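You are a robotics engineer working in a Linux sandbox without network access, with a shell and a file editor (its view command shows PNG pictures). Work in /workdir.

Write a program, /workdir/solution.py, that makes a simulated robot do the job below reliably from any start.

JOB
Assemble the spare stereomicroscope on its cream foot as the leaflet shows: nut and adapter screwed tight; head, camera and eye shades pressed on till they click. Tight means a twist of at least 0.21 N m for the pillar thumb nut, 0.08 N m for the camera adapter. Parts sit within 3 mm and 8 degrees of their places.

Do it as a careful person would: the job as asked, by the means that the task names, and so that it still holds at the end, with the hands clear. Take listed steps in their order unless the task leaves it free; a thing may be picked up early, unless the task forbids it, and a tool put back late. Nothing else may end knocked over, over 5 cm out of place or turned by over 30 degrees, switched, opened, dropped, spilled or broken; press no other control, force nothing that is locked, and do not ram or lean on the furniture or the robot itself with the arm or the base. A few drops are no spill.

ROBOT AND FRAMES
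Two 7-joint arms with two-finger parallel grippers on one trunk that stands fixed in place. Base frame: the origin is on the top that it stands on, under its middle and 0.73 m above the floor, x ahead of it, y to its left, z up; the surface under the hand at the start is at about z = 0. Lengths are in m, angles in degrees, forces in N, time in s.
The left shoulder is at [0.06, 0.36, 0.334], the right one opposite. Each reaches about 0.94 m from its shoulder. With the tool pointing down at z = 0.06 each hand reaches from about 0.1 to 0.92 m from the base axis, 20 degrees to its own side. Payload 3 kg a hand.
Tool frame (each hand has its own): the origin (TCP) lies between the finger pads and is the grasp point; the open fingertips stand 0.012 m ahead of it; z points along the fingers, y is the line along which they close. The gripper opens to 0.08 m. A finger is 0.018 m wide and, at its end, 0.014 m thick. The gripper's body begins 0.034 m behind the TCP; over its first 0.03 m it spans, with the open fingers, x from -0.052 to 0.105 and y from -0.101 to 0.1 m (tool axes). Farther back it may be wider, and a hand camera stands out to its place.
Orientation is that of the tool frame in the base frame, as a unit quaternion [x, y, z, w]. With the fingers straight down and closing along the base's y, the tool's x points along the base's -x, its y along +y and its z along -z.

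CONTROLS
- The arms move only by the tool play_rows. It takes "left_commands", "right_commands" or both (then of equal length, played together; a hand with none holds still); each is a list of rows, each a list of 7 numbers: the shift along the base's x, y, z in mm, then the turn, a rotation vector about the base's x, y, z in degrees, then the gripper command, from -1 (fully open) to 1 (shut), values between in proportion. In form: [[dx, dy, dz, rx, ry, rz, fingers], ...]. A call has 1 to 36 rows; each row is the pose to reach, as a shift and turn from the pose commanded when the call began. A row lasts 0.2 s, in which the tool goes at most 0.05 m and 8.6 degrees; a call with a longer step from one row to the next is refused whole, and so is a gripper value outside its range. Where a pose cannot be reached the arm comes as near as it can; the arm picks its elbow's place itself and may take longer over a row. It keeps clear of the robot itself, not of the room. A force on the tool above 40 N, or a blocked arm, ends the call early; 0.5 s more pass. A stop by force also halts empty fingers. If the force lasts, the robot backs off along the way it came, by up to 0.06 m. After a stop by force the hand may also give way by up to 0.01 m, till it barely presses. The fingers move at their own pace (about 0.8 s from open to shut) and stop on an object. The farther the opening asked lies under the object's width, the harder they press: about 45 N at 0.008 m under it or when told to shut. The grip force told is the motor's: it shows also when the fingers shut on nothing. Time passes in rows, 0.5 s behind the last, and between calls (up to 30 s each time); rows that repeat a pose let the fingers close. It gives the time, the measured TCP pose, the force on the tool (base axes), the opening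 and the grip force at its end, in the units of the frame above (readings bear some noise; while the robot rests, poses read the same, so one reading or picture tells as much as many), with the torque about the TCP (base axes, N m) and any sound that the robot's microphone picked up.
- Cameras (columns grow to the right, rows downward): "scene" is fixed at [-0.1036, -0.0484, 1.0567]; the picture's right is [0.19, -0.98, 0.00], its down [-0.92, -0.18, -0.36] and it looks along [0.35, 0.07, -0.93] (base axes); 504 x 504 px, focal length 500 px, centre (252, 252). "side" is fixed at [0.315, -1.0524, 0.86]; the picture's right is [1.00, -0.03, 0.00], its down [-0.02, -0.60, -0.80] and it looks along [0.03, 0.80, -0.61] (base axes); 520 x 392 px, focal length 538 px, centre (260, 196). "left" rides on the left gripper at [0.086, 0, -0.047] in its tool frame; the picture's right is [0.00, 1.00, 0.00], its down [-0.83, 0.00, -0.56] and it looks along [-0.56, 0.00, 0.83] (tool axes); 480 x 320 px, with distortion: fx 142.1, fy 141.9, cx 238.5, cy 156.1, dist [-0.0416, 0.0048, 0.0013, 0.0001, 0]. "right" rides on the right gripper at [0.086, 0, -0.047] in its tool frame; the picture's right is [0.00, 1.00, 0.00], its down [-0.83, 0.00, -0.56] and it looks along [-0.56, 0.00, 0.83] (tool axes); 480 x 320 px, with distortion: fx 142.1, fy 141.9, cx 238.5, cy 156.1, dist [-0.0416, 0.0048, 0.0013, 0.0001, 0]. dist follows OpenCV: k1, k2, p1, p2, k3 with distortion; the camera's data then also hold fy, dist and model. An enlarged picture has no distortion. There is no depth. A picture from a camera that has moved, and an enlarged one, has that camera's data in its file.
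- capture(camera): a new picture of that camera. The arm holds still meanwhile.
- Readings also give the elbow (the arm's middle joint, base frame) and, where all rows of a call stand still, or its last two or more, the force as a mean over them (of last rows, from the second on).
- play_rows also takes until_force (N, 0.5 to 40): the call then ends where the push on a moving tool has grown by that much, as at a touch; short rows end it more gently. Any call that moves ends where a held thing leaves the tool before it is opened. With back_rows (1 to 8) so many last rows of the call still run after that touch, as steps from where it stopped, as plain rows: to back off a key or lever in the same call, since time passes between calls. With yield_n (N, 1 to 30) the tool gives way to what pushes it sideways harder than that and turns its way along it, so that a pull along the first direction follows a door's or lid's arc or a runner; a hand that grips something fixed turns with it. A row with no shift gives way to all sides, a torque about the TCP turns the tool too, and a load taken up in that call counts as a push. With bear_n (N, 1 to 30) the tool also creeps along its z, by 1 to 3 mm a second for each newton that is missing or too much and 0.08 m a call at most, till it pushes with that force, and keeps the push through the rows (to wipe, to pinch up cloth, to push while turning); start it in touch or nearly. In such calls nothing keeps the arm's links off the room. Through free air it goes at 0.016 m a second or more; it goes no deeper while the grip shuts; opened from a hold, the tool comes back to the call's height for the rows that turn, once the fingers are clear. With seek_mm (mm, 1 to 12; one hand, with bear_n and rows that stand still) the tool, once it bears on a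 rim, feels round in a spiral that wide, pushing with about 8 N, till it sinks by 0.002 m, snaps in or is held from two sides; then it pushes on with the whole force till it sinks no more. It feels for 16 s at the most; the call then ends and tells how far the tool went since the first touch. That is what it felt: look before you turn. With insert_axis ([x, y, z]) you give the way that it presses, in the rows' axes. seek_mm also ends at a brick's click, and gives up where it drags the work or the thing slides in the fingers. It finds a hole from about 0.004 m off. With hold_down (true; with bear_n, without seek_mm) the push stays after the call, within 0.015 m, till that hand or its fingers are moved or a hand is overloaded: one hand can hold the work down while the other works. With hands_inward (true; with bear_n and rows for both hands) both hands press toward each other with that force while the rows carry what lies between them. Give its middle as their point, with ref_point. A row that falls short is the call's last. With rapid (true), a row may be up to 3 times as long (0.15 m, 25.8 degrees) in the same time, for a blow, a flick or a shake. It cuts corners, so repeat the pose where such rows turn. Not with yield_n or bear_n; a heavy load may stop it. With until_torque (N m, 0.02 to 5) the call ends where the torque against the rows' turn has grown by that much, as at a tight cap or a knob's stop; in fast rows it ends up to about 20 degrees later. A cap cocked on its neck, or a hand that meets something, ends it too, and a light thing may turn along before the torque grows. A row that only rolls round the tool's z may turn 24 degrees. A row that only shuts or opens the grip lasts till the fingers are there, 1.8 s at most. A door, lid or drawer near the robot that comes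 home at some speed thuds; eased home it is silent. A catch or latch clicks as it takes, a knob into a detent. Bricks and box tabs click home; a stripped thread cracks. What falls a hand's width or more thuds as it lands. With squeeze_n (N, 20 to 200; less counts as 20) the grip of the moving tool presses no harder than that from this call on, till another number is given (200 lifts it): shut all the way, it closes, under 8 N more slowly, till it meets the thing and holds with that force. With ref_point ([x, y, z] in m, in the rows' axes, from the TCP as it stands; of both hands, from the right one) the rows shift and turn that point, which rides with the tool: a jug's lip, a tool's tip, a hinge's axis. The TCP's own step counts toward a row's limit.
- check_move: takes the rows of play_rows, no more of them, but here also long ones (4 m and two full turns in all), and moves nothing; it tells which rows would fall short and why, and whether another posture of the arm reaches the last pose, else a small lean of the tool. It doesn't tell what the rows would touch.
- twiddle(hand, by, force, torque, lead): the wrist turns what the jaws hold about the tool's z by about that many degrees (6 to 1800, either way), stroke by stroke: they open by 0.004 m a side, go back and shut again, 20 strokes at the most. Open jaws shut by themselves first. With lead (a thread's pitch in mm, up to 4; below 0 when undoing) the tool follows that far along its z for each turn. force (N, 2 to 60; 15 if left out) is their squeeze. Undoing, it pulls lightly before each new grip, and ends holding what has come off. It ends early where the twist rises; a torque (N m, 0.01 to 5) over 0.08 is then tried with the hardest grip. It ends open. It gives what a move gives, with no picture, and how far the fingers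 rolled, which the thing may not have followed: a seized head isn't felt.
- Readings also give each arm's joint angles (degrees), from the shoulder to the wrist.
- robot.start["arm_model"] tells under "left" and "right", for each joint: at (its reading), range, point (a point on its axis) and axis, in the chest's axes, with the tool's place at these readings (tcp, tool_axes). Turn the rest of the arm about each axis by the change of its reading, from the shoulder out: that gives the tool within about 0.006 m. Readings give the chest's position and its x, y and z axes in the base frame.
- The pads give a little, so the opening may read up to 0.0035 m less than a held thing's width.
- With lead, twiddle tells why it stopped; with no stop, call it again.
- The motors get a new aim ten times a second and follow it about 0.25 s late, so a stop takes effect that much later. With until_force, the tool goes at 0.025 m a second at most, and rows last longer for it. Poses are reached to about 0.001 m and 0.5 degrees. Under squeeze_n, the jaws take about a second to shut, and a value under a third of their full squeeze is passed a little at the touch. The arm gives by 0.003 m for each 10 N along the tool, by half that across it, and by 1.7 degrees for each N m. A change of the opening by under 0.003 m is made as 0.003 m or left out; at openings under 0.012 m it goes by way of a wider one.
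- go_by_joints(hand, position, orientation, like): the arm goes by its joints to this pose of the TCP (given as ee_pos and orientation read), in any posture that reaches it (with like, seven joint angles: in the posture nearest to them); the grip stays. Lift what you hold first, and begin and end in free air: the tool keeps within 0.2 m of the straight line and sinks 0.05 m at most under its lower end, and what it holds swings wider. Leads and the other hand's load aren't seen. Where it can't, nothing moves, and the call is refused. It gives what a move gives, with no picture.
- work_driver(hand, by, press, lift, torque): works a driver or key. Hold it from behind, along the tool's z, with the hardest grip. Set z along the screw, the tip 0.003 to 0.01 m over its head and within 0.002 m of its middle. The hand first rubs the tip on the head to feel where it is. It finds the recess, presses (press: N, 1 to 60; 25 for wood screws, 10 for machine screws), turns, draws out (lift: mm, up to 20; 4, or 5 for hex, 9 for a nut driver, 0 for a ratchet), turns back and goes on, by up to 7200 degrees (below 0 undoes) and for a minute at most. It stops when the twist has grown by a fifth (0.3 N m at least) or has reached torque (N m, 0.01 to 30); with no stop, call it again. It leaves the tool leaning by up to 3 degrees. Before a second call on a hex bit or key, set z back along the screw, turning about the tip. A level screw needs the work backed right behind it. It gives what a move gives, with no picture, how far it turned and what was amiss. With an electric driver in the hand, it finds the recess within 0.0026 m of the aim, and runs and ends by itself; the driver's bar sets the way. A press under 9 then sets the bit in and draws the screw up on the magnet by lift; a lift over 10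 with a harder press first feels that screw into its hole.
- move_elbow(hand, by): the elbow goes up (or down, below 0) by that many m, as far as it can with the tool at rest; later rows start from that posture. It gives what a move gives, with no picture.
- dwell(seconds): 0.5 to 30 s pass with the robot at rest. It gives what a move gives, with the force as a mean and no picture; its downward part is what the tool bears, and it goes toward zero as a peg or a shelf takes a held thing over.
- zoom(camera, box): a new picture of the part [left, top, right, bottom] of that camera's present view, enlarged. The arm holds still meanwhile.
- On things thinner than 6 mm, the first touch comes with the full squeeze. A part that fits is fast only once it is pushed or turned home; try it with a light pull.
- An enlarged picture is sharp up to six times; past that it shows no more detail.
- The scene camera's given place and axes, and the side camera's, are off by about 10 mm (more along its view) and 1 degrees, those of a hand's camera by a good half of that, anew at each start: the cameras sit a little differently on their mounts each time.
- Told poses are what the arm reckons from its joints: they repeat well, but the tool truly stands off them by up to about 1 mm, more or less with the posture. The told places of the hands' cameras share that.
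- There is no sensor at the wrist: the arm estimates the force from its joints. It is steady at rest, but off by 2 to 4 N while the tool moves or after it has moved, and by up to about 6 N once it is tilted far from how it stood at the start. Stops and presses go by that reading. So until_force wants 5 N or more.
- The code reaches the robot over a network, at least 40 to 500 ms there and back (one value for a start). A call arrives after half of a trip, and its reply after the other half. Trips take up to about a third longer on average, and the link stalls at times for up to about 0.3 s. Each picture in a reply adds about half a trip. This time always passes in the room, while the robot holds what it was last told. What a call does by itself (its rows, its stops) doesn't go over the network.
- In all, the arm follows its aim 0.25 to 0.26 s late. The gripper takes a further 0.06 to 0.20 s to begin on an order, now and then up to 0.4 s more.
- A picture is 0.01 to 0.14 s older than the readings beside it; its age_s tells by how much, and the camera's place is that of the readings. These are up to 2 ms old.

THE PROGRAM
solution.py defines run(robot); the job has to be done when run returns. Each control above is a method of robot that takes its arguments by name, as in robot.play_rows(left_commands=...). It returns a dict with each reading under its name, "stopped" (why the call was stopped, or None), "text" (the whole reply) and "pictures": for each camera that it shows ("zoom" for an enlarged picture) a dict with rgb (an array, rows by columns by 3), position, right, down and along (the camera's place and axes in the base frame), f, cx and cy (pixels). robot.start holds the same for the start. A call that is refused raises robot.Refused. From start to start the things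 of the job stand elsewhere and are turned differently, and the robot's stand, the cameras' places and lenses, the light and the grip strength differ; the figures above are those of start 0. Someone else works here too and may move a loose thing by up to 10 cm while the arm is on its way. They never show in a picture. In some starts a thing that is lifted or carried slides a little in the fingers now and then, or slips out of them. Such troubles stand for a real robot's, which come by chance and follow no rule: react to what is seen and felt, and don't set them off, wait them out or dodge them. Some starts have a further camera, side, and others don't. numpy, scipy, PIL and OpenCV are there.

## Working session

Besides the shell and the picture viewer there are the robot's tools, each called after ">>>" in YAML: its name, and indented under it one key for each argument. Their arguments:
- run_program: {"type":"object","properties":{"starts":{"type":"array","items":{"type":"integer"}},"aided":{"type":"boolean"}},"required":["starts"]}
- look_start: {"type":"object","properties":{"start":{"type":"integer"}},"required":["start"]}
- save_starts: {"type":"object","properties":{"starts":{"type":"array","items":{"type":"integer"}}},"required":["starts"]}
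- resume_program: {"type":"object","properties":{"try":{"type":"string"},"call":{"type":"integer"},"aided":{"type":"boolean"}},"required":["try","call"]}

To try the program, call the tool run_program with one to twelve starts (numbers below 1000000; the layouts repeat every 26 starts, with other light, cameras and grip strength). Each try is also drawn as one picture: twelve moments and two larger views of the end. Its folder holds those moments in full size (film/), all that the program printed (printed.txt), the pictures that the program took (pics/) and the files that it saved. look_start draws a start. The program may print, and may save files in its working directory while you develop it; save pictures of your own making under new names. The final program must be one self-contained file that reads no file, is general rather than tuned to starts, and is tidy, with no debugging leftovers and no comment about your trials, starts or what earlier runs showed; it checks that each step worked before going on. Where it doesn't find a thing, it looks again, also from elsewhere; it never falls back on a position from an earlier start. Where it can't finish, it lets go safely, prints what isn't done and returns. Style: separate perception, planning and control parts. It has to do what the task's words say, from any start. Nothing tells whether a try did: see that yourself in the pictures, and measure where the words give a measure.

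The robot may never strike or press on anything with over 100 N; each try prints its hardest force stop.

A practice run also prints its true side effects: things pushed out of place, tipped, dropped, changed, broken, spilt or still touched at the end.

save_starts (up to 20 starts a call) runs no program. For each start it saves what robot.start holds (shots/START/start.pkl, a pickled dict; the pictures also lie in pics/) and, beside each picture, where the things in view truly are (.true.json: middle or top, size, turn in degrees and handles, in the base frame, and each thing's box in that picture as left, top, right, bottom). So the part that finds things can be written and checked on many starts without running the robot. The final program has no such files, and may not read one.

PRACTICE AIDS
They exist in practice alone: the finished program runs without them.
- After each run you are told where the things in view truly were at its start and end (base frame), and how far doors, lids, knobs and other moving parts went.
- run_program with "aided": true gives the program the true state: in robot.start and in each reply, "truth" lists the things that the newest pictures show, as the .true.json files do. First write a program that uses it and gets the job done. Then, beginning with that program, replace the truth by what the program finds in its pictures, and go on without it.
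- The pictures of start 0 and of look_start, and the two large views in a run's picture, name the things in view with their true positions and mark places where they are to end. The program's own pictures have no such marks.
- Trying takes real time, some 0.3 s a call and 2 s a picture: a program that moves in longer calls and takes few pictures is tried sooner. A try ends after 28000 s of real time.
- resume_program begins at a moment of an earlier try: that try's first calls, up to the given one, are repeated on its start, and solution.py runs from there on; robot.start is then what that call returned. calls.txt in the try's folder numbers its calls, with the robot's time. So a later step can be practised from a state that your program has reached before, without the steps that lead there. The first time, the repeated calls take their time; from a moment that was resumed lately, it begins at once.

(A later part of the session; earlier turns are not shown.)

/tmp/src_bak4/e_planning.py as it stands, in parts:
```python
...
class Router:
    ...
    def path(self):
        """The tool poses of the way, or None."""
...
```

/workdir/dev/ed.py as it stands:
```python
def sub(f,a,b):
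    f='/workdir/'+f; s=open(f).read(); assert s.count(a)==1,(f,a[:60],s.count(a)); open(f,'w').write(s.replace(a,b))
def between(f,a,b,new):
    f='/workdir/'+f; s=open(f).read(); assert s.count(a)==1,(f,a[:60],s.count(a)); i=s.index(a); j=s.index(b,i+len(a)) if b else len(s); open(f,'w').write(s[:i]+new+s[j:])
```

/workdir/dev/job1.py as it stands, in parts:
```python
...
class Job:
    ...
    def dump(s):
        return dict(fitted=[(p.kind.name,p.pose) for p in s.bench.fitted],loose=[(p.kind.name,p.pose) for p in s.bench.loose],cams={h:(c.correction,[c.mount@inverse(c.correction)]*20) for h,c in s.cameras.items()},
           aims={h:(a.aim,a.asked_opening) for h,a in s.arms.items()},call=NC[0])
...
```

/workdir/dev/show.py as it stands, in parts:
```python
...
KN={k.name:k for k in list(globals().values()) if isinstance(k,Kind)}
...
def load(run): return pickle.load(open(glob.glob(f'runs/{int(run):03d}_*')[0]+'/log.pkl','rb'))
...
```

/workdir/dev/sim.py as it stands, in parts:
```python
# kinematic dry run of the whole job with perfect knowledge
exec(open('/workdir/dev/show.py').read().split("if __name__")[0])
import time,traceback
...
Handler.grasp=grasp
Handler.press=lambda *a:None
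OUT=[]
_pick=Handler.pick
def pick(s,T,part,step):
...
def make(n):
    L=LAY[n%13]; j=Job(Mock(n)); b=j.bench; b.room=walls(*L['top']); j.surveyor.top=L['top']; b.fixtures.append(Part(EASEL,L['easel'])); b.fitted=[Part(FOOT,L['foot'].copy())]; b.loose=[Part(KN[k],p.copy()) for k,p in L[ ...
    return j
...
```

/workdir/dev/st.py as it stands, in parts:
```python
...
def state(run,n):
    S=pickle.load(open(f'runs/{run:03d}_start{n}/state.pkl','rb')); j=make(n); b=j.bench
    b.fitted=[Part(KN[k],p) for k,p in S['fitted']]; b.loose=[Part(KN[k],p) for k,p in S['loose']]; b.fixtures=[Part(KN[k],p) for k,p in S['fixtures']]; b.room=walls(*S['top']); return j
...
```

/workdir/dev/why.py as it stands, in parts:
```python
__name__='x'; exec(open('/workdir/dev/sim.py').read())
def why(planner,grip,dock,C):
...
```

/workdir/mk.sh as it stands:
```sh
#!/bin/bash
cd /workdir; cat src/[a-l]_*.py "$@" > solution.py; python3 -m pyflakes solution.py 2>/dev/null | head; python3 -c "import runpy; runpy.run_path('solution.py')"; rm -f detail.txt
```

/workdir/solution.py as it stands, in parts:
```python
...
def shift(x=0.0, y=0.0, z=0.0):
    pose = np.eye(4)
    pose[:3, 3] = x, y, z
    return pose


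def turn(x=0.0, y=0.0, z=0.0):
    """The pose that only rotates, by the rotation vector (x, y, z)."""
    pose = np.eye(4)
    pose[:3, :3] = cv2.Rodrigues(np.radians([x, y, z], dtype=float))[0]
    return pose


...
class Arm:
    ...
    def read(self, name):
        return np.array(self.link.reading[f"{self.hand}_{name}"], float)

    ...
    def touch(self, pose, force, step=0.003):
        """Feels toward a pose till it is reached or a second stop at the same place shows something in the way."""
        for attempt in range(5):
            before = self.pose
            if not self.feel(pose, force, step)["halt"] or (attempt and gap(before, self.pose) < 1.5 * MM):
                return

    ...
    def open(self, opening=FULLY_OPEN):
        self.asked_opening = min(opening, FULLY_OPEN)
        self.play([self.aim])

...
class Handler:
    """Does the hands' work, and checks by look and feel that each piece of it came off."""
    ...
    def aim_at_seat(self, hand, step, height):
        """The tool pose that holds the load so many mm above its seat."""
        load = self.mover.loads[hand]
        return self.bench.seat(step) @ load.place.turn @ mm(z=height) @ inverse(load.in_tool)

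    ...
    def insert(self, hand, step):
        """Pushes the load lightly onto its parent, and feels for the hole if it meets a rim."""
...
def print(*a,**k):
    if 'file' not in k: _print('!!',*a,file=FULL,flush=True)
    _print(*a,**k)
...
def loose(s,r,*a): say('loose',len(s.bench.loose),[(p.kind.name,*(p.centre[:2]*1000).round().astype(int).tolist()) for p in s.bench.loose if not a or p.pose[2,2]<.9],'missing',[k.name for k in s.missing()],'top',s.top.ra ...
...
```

View /workdir/m.png

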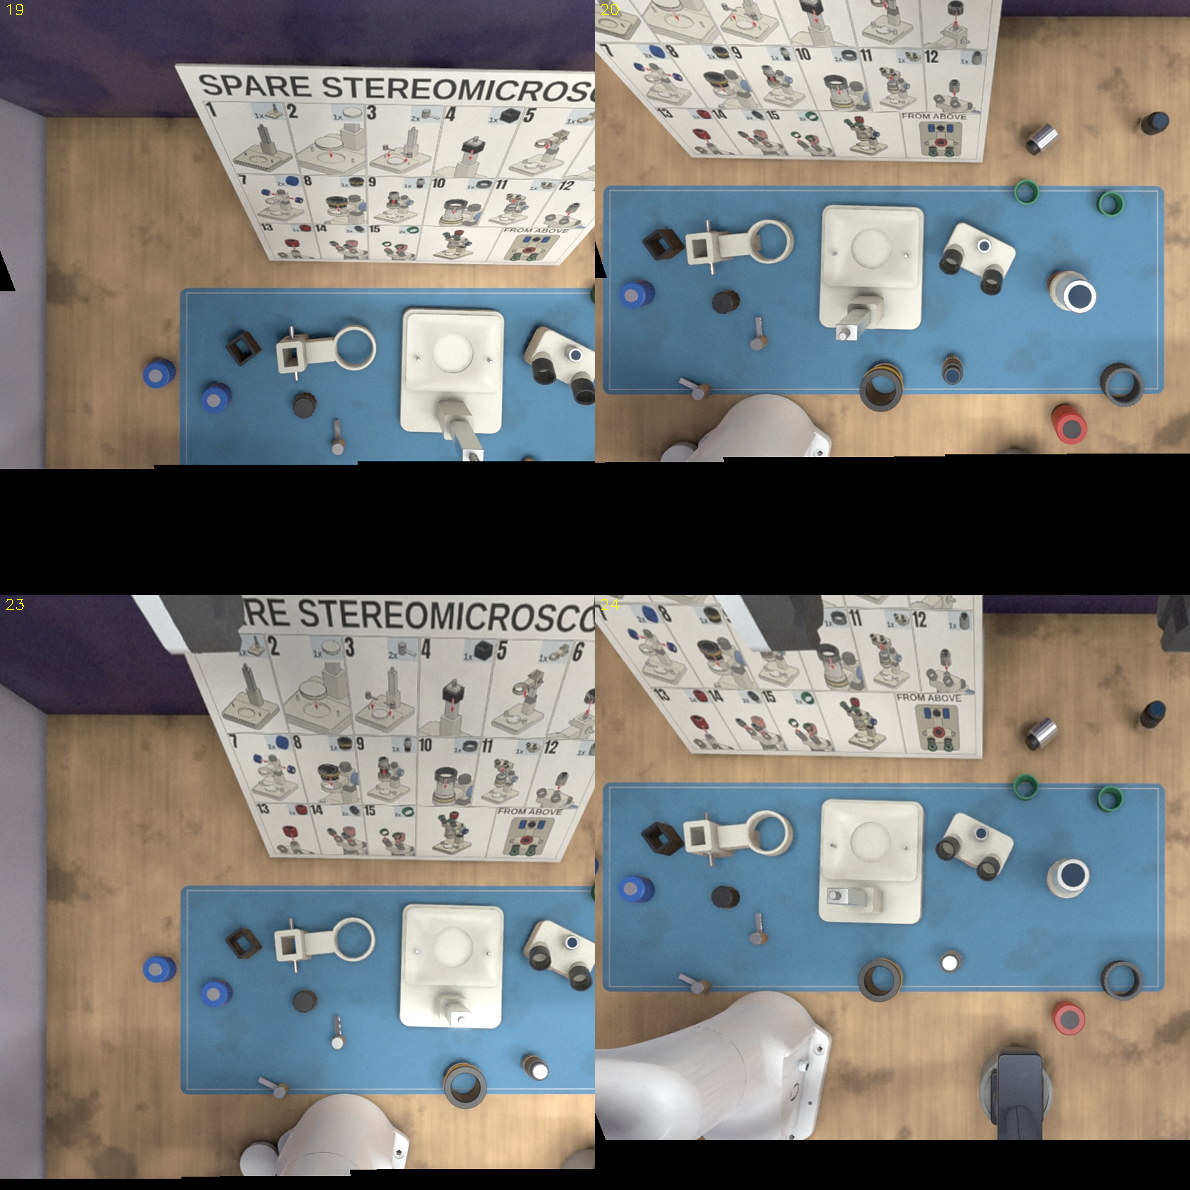

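```bash
cd /workdir; export OMP_NUM_THREADS=1 OPENBLAS_NUM_THREADS=1; ./mk.sh; sed -n 1,12p dev/show.py | cut -c1-200; cat > dev/addlay.py <<'E'
# addlay.py layout rundir [name:x:y:yaw ...]
exec(open('/workdir/dev/show.py').read().split("if __name__")[0])
LAY=pickle.load(open('dev/layouts.pkl','rb'))
if isinstance(LAY,list): LAY=dict(enumerate(LAY))
S=pickle.load(open(sys.argv[2]+'/state.pkl','rb')); loose=list(S['loose'])
for a in sys.argv[3:]:
    k,x,y,w=a.split(':'); loose.append((k,shift(float(x),float(y))@turn(z=float(w))@KN[k].usual_rest))
LAY[int(sys.argv[1])]=dict(top=S['top'],easel=S['fixtures'][1][1],foot=S['fitted'][0][1],loose=loose); print(len(loose))
pickle.dump(LAY,open('dev/layouts.pkl','wb'))
E
cp dev/layouts.pkl /tmp/layouts.bak; python3 dev/addlay.py 14 runs/054_start14 "stage disc:0.034:0.479:0" "eyepiece:0.518:-0.189:0"; sed -i 's/L=LAY\[n%13\]/L=LAY[n%26]/' dev/sim.py; python3 - <<'E'
import sys; sys.path.insert(0,'/workdir/dev')
from ed import *
sub('dev/sim.py',"Handler.press=lambda *a:None","Handler.press=lambda *a:None\n_ins=Handler.insert\nHandler.insert=lambda s,h,step: s.mover.arms[h].touch(s.aim_at_seat(h,step,step.stop),7,.002)")
E
V=1 python3 dev/sim.py 14 | cut -c1-230; python3 dev/why.py 14:0 14:1; sed -n '/^def table_dock/,/^def free_spots/p' solution.py | head -40
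```

```text
import sys,os,pickle,glob; sys.path.insert(0,'/workdir'); os.chdir('/workdir')
from tools_m import montage, Image
for f in sorted(glob.glob('src/[a-l]_*.py')): exec(open(f).read())
np.set_printoptions(suppress=True,linewidth=220,precision=2)
KN={k.name:k for k in list(globals().values()) if isinstance(k,Kind)}
def tw(T): t=twist_between(np.eye(4),T); return np.append(t[:3]/MM,np.degrees(t[3:])).round(1)
def overlay(e,scale=1,gain=1.3,label=True):
    v=View(e,e['pose']); im=cv2.resize(np.clip(255*(e['rgb']/255*gain)**.75,0,255).astype('u1'),None,fx=scale,fy=scale,interpolation=cv2.INTER_CUBIC)
    parts=[Part(KN[n],p) for n,p in dict(e['items']).items()]
    for p in parts:
        v.cover=[s for o in parts if o is not p for s in o.solids]
        for u,w in (v.outline(p.kind.solids,p.pose,9)[1].reshape(-1,2)*scale).astype(int): im[w:w+2,u:u+2]=(255,0,0)
18
stage disc: no hand can bring the stage disc to its seat
14 stage disc [ 34. 479.] 0 [('l', {'finger': 316, 'body': 20}), ('r', {'finger': 316, 'body': 20})] [(113, 'stage clip'), (219, 'stage clip'), (242, 'pillar thumb nut')]
14 stage clip [222. 367.] 4 [('l', {'body': 68, 'slack': 2, 'follow': 4, 'finger': 34, 'noIK': 2}), ('r', {'body': 68, 'arm': 8, 'finger': 34})] [(65, 'pillar thumb nut'), (121, 'stage clip'), (129, 'focus arm')]
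14 stage clip [145. 460.] 64 [('l', {'finger': 86, 'body': 20}), ('r', {'finger': 86, 'body': 20})] [(121, 'stage clip'), (131, 'pillar thumb nut'), (155, 'focus wheel')]
def table_dock(part):
    kind, turns = part.kind, part.kind.turns()
    if kind.reversible and part.toppled:
        turns += [choice @ shift(z=2 * kind.centre[2]) @ turn(y=180) for choice in turns]
    return Dock(part.pose, turns, UP, 0.1, 14 * MM, hull=transform(part.pose, kind.outline))


def seat_dock(step, seat):
    return Dock(seat, step.kind.turns(), seat[:3, 2], step.entry * MM + 0.06, 10 * MM,
                step.stop * MM if step.action == "slide" else 0.0)


@dataclass
class Approach:
    """How one arm comes to a dock with a certain grip."""
    cost: float
    dock: Dock
    turn: np.ndarray        # the one chosen of the dock's turns
    way: np.ndarray
    posture: np.ndarray     # at the far end of the way
    inner: np.ndarray       # and at the dock

    @property
    def landing(self):
        """Where a part that is left on the table comes to rest."""
        return self.dock.pose @ self.turn @ self.dock.fall


@dataclass
class Transfer:
    cost: float
    hand: str
    grip: Grip
    pick: Approach
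    place: Approach


def best_approach(planner, grip, dock):
    """The least awkward way to bring a grip to a dock, or None."""
    balls = hand_balls(dock.opening(grip))Traceback (most recent call last):
  File "/workdir/dev/sim.py", line 70, in <module>
    try: j.do(step)
         ~~~~^^^^^^
  File "<string>", line 227, in do
  File "<string>", line 170, in attempt
  File "<string>", line 160, in place
  File "<string>", line 116, in fetch
  File "<string>", line 116, in <genexpr>
AttributeError: 'NoneType' object has no attribute 'kind'
```

```bash
cd /workdir; sed -n '/^class Dock/,/^def best_turning/p' src/g_bench.py; sed -n '/^SHOVING_GRIPS/,$p' src/g_bench.py; grep -n -A14 "^def grips" src/b_xkit.py; grep -n -A3 "^DISC\|^CLIP" src/b_xkit.py
```

```text
class Dock:
    """A place where a part is taken or left: its pose, the turns that make no difference, and the straight way out."""
    pose: np.ndarray
    turns: list
    way: np.ndarray
    length: float
    gape: float             # how much wider than the part the fingers are there
    depth: float = 0.0      # how near to the pose the hand goes
    hull: np.ndarray = None     # points on a part that may as well be drawn out along the fingers
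    fall: np.ndarray = None     # how a part that is left on the table settles, in its own frame

    @cached_property
    def poses(self):
        return self.pose @ np.array(self.turns)

    def opening(self, grip):
        return min(grip.width + self.gape, FULLY_OPEN)

    def over_table(self, grip):
        """For each of the turns, whether a hand with this grip comes from above and stays off the table."""
        tools, balls = along(self.poses @ grip.tool, self.way, self.depth), hand_balls(self.opening(grip))
        lowest = (tools[:, 2, :3] @ balls[:, :3].T + tools[:, 2, 3:] - balls[:, 3]).min(axis=1)
        return (tools[:, 2, 2] < 0.3) & (lowest > MM)

    def ways(self, tool, obstacles):
        """The ways out for a tool pose, each with its cost."""
        if abs(tool[:3, 1] @ self.way) < 0.3:
            yield 0.0, self.way
        if self.hull is not None and -0.98 < tool[2, 2] < -0.4:
            swept = self.hull - np.linspace(0.01, self.length, 8)[:, None, None] * tool[:3, 2]
            if obstacles.clearance(swept, 0.0).min() > 4 * MM:
                yield 1.0, -tool[:3, 2]


def table_dock(part):
    kind, turns = part.kind, part.kind.turns()
    if kind.reversible and part.toppled:
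        turns += [choice @ shift(z=2 * kind.centre[2]) @ turn(y=180) for choice in turns]
    return Dock(part.pose, turns, UP, 0.1, 14 * MM, hull=transform(part.pose, kind.outline))


def seat_dock(step, seat):
    return Dock(seat, step.kind.turns(), seat[:3, 2], step.entry * MM + 0.06, 10 * MM,
                step.stop * MM if step.action == "slide" else 0.0)


@dataclass
class Approach:
    """How one arm comes to a dock with a certain grip."""
    cost: float
    dock: Dock
    turn: np.ndarray        # the one chosen of the dock's turns
    way: np.ndarray
    posture: np.ndarray     # at the far end of the way
    inner: np.ndarray       # and at the dock

    @property
    def landing(self):
        """Where a part that is left on the table comes to rest."""
        return self.dock.pose @ self.turn @ self.dock.fall


@dataclass
class Transfer:
    cost: float
    hand: str
    grip: Grip
    pick: Approach
    place: Approach


def best_approach(planner, grip, dock):
    """The least awkward way to bring a grip to a dock, or None."""
    balls = hand_balls(dock.opening(grip))
    body, fingers = balls[:len(HAND_BALLS)], balls[len(HAND_BALLS):]
    tools, possible = dock.poses @ grip.tool, dock.over_table(grip)
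    if possible.any():
        possible[possible] = planner.hand_clearance(along(tools[possible], dock.way, dock.depth), balls) > 0.2 * MM
    options = []
    for choice, tool in itertools.compress(zip(dock.turns, tools), possible):
        for cost, way in dock.ways(tool, planner.obstacles):
            path = [along(tool, way, length) for length in np.linspace(dock.length, dock.depth, 7)]
            body_room = planner.hand_clearance(path, body).min()
            finger_room = planner.hand_clearance(path[:-1] + [along(path[-1], way, 5 * MM)], fingers).min()
            if body_room > 3 * MM and finger_room > 1.5 * MM:
                cost += 4 * shortfall(body_room, 0.025) + 3 * shortfall(finger_room, 0.008)
                options.append((cost, choice, way, path))
    best = None
    for crowding, choice, way, path in sorted(options, key=lambda option: option[0]):
        if best and crowding > best.cost - 0.5:
            break
        strain, postures = planner.best_run(path)
        if crowding + strain < (best.cost if best else np.inf) and (
                strain < 3 or max(map(len, Router(planner, PARKED, postures[0], balls).seedling(postures[0]))) > 5):
            best = Approach(crowding + strain, dock, choice, way, postures[0], postures[-1])
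    return best


def best_turning(planner, step, part):
SHOVING_GRIPS = [Grip(mm(z=4 + abs(pitch) / 6) @ turn(y=pitch) @ mm(z=12) @ FINGERS_DOWN, 0.0, 0.0)
                 for pitch in (0, 20, -20, 40)]


def shoving_ways(bench, part):
    """The free directions in which a shove takes a part toward more room, the best first."""
    others, spots = Obstacles(bench.blocks(part)), np.array(free_spots(bench) or [(0.3, 0)])
    hull = transform(part.pose, part.kind.outline)

    def promise(move):
        place = part.centre + move
        return others.clearance((place + 0.05 * UP)[None], 0.1) - np.linalg.norm(spots - place[:2], axis=1).min() / 2

    ways = [way for way in (turn(z=angle)[:3, 0] for angle in range(0, 360, 20))
            if promise(SHOVE_LENGTH * way) > promise(0) + 0.005
            and others.clearance(hull + np.linspace(0.01, SHOVE_LENGTH + 0.01, 8)[:, None, None] * way, 0.0).min() > MM]
    return sorted(ways, key=lambda way: -promise(SHOVE_LENGTH * way))


def best_shove(planners, planners_without, bench, part):
    """A shove for a part that lies where no hand can take it, or None."""
    middle, hull = transform(part.pose, part.kind.mass_centre) * (1, 1, 0), transform(part.pose, part.kind.hull)
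    headings = [turn(z=angle) for angle in range(0, 360, 30)]
    for way in shoving_ways(bench, part):
        found = []
        for room, grip, hand in itertools.product((0.015, 0.024), SHOVING_GRIPS, planners):
            start, planner = shift(*middle + (((hull - middle) @ way).min() - room) * way), planners_without[hand]
            paths = [np.array([along(start @ choice @ grip.tool, way, length)
                               for length in np.linspace(0, SHOVE_LENGTH + room - 0.01, 7)]) for choice in headings]
            free = planner.hand_clearance(paths, hand_balls(0.0)).min(axis=1) > 2 * MM
            dock = Dock(start, list(itertools.compress(headings, free)), UP, 0.1, 0.0, hull=start[None, :3, 3] + 0.01 * UP)
            approach = free.any() and best_approach(planners[hand], grip, dock)
            if approach:
                path = next(path for path, choice in zip(paths, headings) if choice is approach.turn)
                runs, (count,) = planner.foresee(approach.inner[None], path)
                cost = approach.cost + planner.strain(runs)[0]
                if count == len(path) and cost < np.inf:
                    found.append((cost, Shove(hand, approach, path, shift(*SHOVE_LENGTH * way) @ part.pose)))
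        if found:
            return min(found, key=lambda option: option[0])[1]
    return None


16:def grips(width, heights, pitches=(0,), yaws=(0,), at=(0, 0), back=0.0, cost=0.0):
17-    """Grips across a part. A pitch above 0 leans the hand away from its camera; `back` draws it out a little."""
18-    return [Grip(mm(*at, height) @ turn(z=yaw) @ turn(y=pitch) @ mm(z=back) @ FINGERS_DOWN, width * MM,
19-                 cost + abs(pitch) / 20 + 0.3 * rank)
20-            for rank, height in enumerate(heights) for pitch in pitches for yaw in yaws]
21-
22-
23-@dataclass(eq=False)
24-class Kind:
25-    """A sort of part. Its frame stands under the hole or shank by which it is fitted, with z as in the assembly."""
26-    name: str
27-    solids: list
28-    grips: list = field(default_factory=list)
29-    period: float = 0.0     # the least turn about z that makes no difference; 0 for a round part
30-    lies: bool = False      # whether it is laid out on its side
127:DISC = Kind("stage disc", [rod("cream", 28, 0, 8.8)], grips(55.5, (17.2, 18.5), LEANS), reversible=True)
128:CLIP = Kind("stage clip", [rod("metal", 8.5, 0, 17.7, bevel=0.8, hole=3.9),
129-                           rod("metal", 0.1, 6.1, 7.1, core=(13.9, 3.4), at=mm(22))],
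130-            grips(17, (16.5, 18), LEANS, (0, 180)) + grips(17, (21,), LEANS[:3], range(15, 360, 30), cost=1), period=360)
131-COLLAR = Kind("stop collar", [Solid("black", (1.2, 0), (5.5, 0), (5.5, 23.8), (1.2, 23.8), core=(12.8, 9.8))],
```

```bash
cd /workdir; grep -n "^LEANS" src/*.py; sed -n '/^def spare_grips/,/^def [a-z]/p' src/*.py | head -40; sed -n '/^class Planner/,/^class Router/p' src/e_planning.py; cat dev/t_guard.py | cut -c1-200; cat dev/probe.py | cut -c1-220
```

```text
src/b_xkit.py:107:LEANS = (0, 15, -15, 30, -25, 42, 51)
def spare_grips(kind):
    """Grips from all round a part, some of them with the fingertips only, for one that does not stand as it should."""
    itself, found = Obstacles(Part(kind, np.eye(4)).blocks), []
    for (frame, points), pitch in itertools.product(grip_bodies(kind), range(-180, 180, 10)):
        for back, aside in itertools.product(range(0, 36, 5), (0, -6, 6, -12, 12, -24, 24, -34, 34)):
            tool = frame @ turn(y=pitch) @ mm(aside, 0, back) @ FINGERS_DOWN
            middle, width, inset = pinch(points, tool) or (0, 0, 0)
            tool, width = tool @ shift(y=middle), round(width, 4)
            if 0.012 < width < 0.064 and all(itself.clearance(carried(tool, balls), balls[:, 3]) > room for balls, room in (
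                    (hand_balls(width + 14 * MM), 2.5 * MM), (hand_balls(width + 4 * MM), MM))):
                found.append(Grip(tool, width, 11 - min(inset, 7) + np.linalg.norm(tool[:3, 3] - kind.mass_centre) / 0.012))
    return found


def free_spots(bench):
class Planner:
    """Plans for one arm among obstacles that stand still. It foresees the postures that rows lead to."""

    def __init__(self, kinematics, blocks):
        self.kinematics = kinematics
        self.obstacles = Obstacles(blocks)

    def arm_clearance(self, postures):
        """The least gap of the links to the room, and of the wrist and hand to the arm itself."""
        frames = self.kinematics.frames(postures)
        centres = link_centres(frames, self.kinematics.side)
        moving, outer, inner = LINK_OF_BALL > 1, LINK_OF_BALL > 4, LINK_OF_BALL < 2
        room = self.obstacles.clearance(centres[:, moving], LINK_RADII[moving])
        table = (centres[:, moving, 2] - LINK_RADII[moving]).min(axis=1)
        far = np.concatenate([centres[:, outer], carried(frames[:, -1], HAND_BALLS)], axis=1)
        apart = np.linalg.norm(far[:, :, None] - centres[:, None, inner], axis=-1)
        itself = apart - np.append(LINK_RADII[outer], HAND_BALLS[:, 3])[:, None] - LINK_RADII[inner]
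        return np.minimum(np.minimum(room, table), itself.min(axis=(1, 2)) - 0.015)

    def hand_clearance(self, tools, balls):
        """The least gap of the gripper to the obstacles; below 0 too where it would meet the table."""
        tools = np.asarray(tools)
        centres = carried(tools, balls)
        table = (centres[..., 2] - balls[:, 3]).min(axis=-1) - MM
        room, bulky = self.obstacles.clearance(centres, balls[:, 3]), balls[:, 3] > 0.015
        radii = balls[:, 3] + 11 * MM * (bulky & (balls[:, 0] < 0.05))
        for berths, which in ((BERTHS, bulky), (FINGER_BERTHS, ~bulky)):
            if which.any():
                room = np.minimum(room, berths.clearance(centres[..., which, :], radii[which]))
        return np.where(table < 0, table, room)

    def foresee(self, postures, path):
        """The run of postures along a path of tool poses from each posture, and how far the joints can follow it."""
        runs, counts = np.repeat(postures[:, None], len(path), axis=1), np.zeros(len(postures), int)
        for index, pose in enumerate(path):
            moved, reached = self.kinematics.track(postures, pose)
            counts += ((counts == index) & reached & (np.abs(moved - postures).max(axis=1) < 25)
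                       & (self.kinematics.slack(moved) > 1))
            if counts.max() <= index:
                break
            postures = runs[:, index] = np.where(counts[:, None] > index, moved, postures)
        return runs, counts

    def strain(self, runs):
        """How awkward each run of postures is: near a joint's end, an obstacle or full stretch. Infinite if unsafe."""
        slack = self.kinematics.slack(runs).min(axis=1)
        room = self.arm_clearance(runs.reshape(-1, 7)).reshape(len(runs), -1).min(axis=1)
        strain = 4 * shortfall(slack, 16) + 5 * shortfall(room, 0.05) + 3 * shortfall(runs[..., 3].min(axis=1) - 25, 40)
        return np.where((slack > 2.5) & (room > 0.005), strain, np.inf)

    def best_run(self, path):
        """The cost of the least awkward run of postures along a path of tool poses, and that run."""
        postures = self.kinematics.postures(path[0], 2.0)
        postures = postures[self.kinematics.slack(postures) > 2.5]
        if not len(postures):
            return np.inf, None
        elbows = self.kinematics.frames(postures)[:, 3, 2, 3]
        oddness = 20 * (elbows.max() - elbows) + ((postures[:, 2::2] / (70, 130, 200)) ** 2).sum(axis=1)
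        chosen = []
        for index in np.argsort(oddness)[:np.count_nonzero(oddness < 8)]:
            if len(chosen) < 10 and (np.abs(postures[chosen] - postures[index]).max(axis=1) > 15).all():
                chosen.append(index)
        if not chosen:
            return np.inf, None
        runs, counts = self.foresee(postures[chosen], path)
        costs = np.where(counts == len(path), self.strain(runs) + oddness[chosen], np.inf)
        return float(costs.min()), runs[costs.argmin()]


def leg(start, end):
    """The postures on the straight way from one posture to another, without the first."""
    return np.linspace(start, end, int(np.abs(end - start).max() / 2.5) + 2)[1:]


class Router:
exec(open('/workdir/dev/show.py').read().split("if __name__")[0])
import re
P=sum((pickle.load(open(f'runs/{n}_start1/probe.pkl','rb')) for n in ('032','033','046')),[])
OK=[];NO=[]
for p in P:
    m=re.search(r'short: row ([\d, ]*)\(row (\d+): ([^;]*);',p['text']); op=p.get('open',.08); n=len(p['path'])
    rows=[int(x) for x in m[1].replace(',',' ').split()] if m else []
    for i,T in enumerate(p['path']):
        if i+1 not in rows: OK.append((T,op))
    if m and 'body' in m[3] and int(m[2])>1 and 'no clear posture' in p['text']:
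        i=int(m[2])-1; NO.append((p['path'][i],op,p['hand'],p.get('key')))
def local(T):
    T=T.copy(); s=np.sign(T[1,3]); return T,np.array([.06,.36*s])
TO=np.array([t for t,_ in OK]); TN=np.array([t[0] for t in NO])
keep=np.abs(TO[:,1,3])>.1; TO=TO[keep]; OO=np.array([o for _,o in OK])[keep]
def axis(T): return np.stack([np.full(len(T),.06),.36*np.sign(T[:,1,3])],1)
def bar(T,L,z0,x0=0):
    pts=np.array([(x0,y,z0,0) for y in np.linspace(-L,L,21)]); C=carried(T,pts)
    d=np.linalg.norm(C[...,:2]-axis(T)[:,None],axis=-1); i=d.argmin(1); return d.min(1),C[np.arange(len(T)),i,2]
def berth(T):
    b=HAND_BALLS; return BERTHS.clearance(carried(T,b),b[:,3]+7*MM*(b[:,0]<.05))
bn=berth(TN); bo=berth(TO)
if __name__=='__main__':
    print(len(TO),len(TN),'unexplained by berths',(bn>0).sum(),'ok but berth<0',(bo<0).sum(),bo.min())
    U=TN[bn>0.001]; res=[]
    for L in np.arange(0,.11,.01):
        for z0 in np.arange(-.06,.021,.005):
            d,z=bar(TO,L,z0); du,zu=bar(U,L,z0)
            for zc in np.arange(0.0,.08,.005):
                D=d[z>zc].min(); res.append((((du<D+.001)&(zu>zc-.001)).sum(),L,z0,zc,D))
    print(len(U)); print(np.round(sorted(res,reverse=True)[:8],3))

def run(robot):
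    np.set_printoptions(suppress=True,linewidth=200,precision=3)
    s=robot.start
    print(s['left_joint angles'],s['left_ee_pos'],s['left_elbow'],s['right_joint angles'])
    print(s['text'][:900])
    import pickle
    for c in ('left','side','right'):
        robot.capture(camera=c)
```

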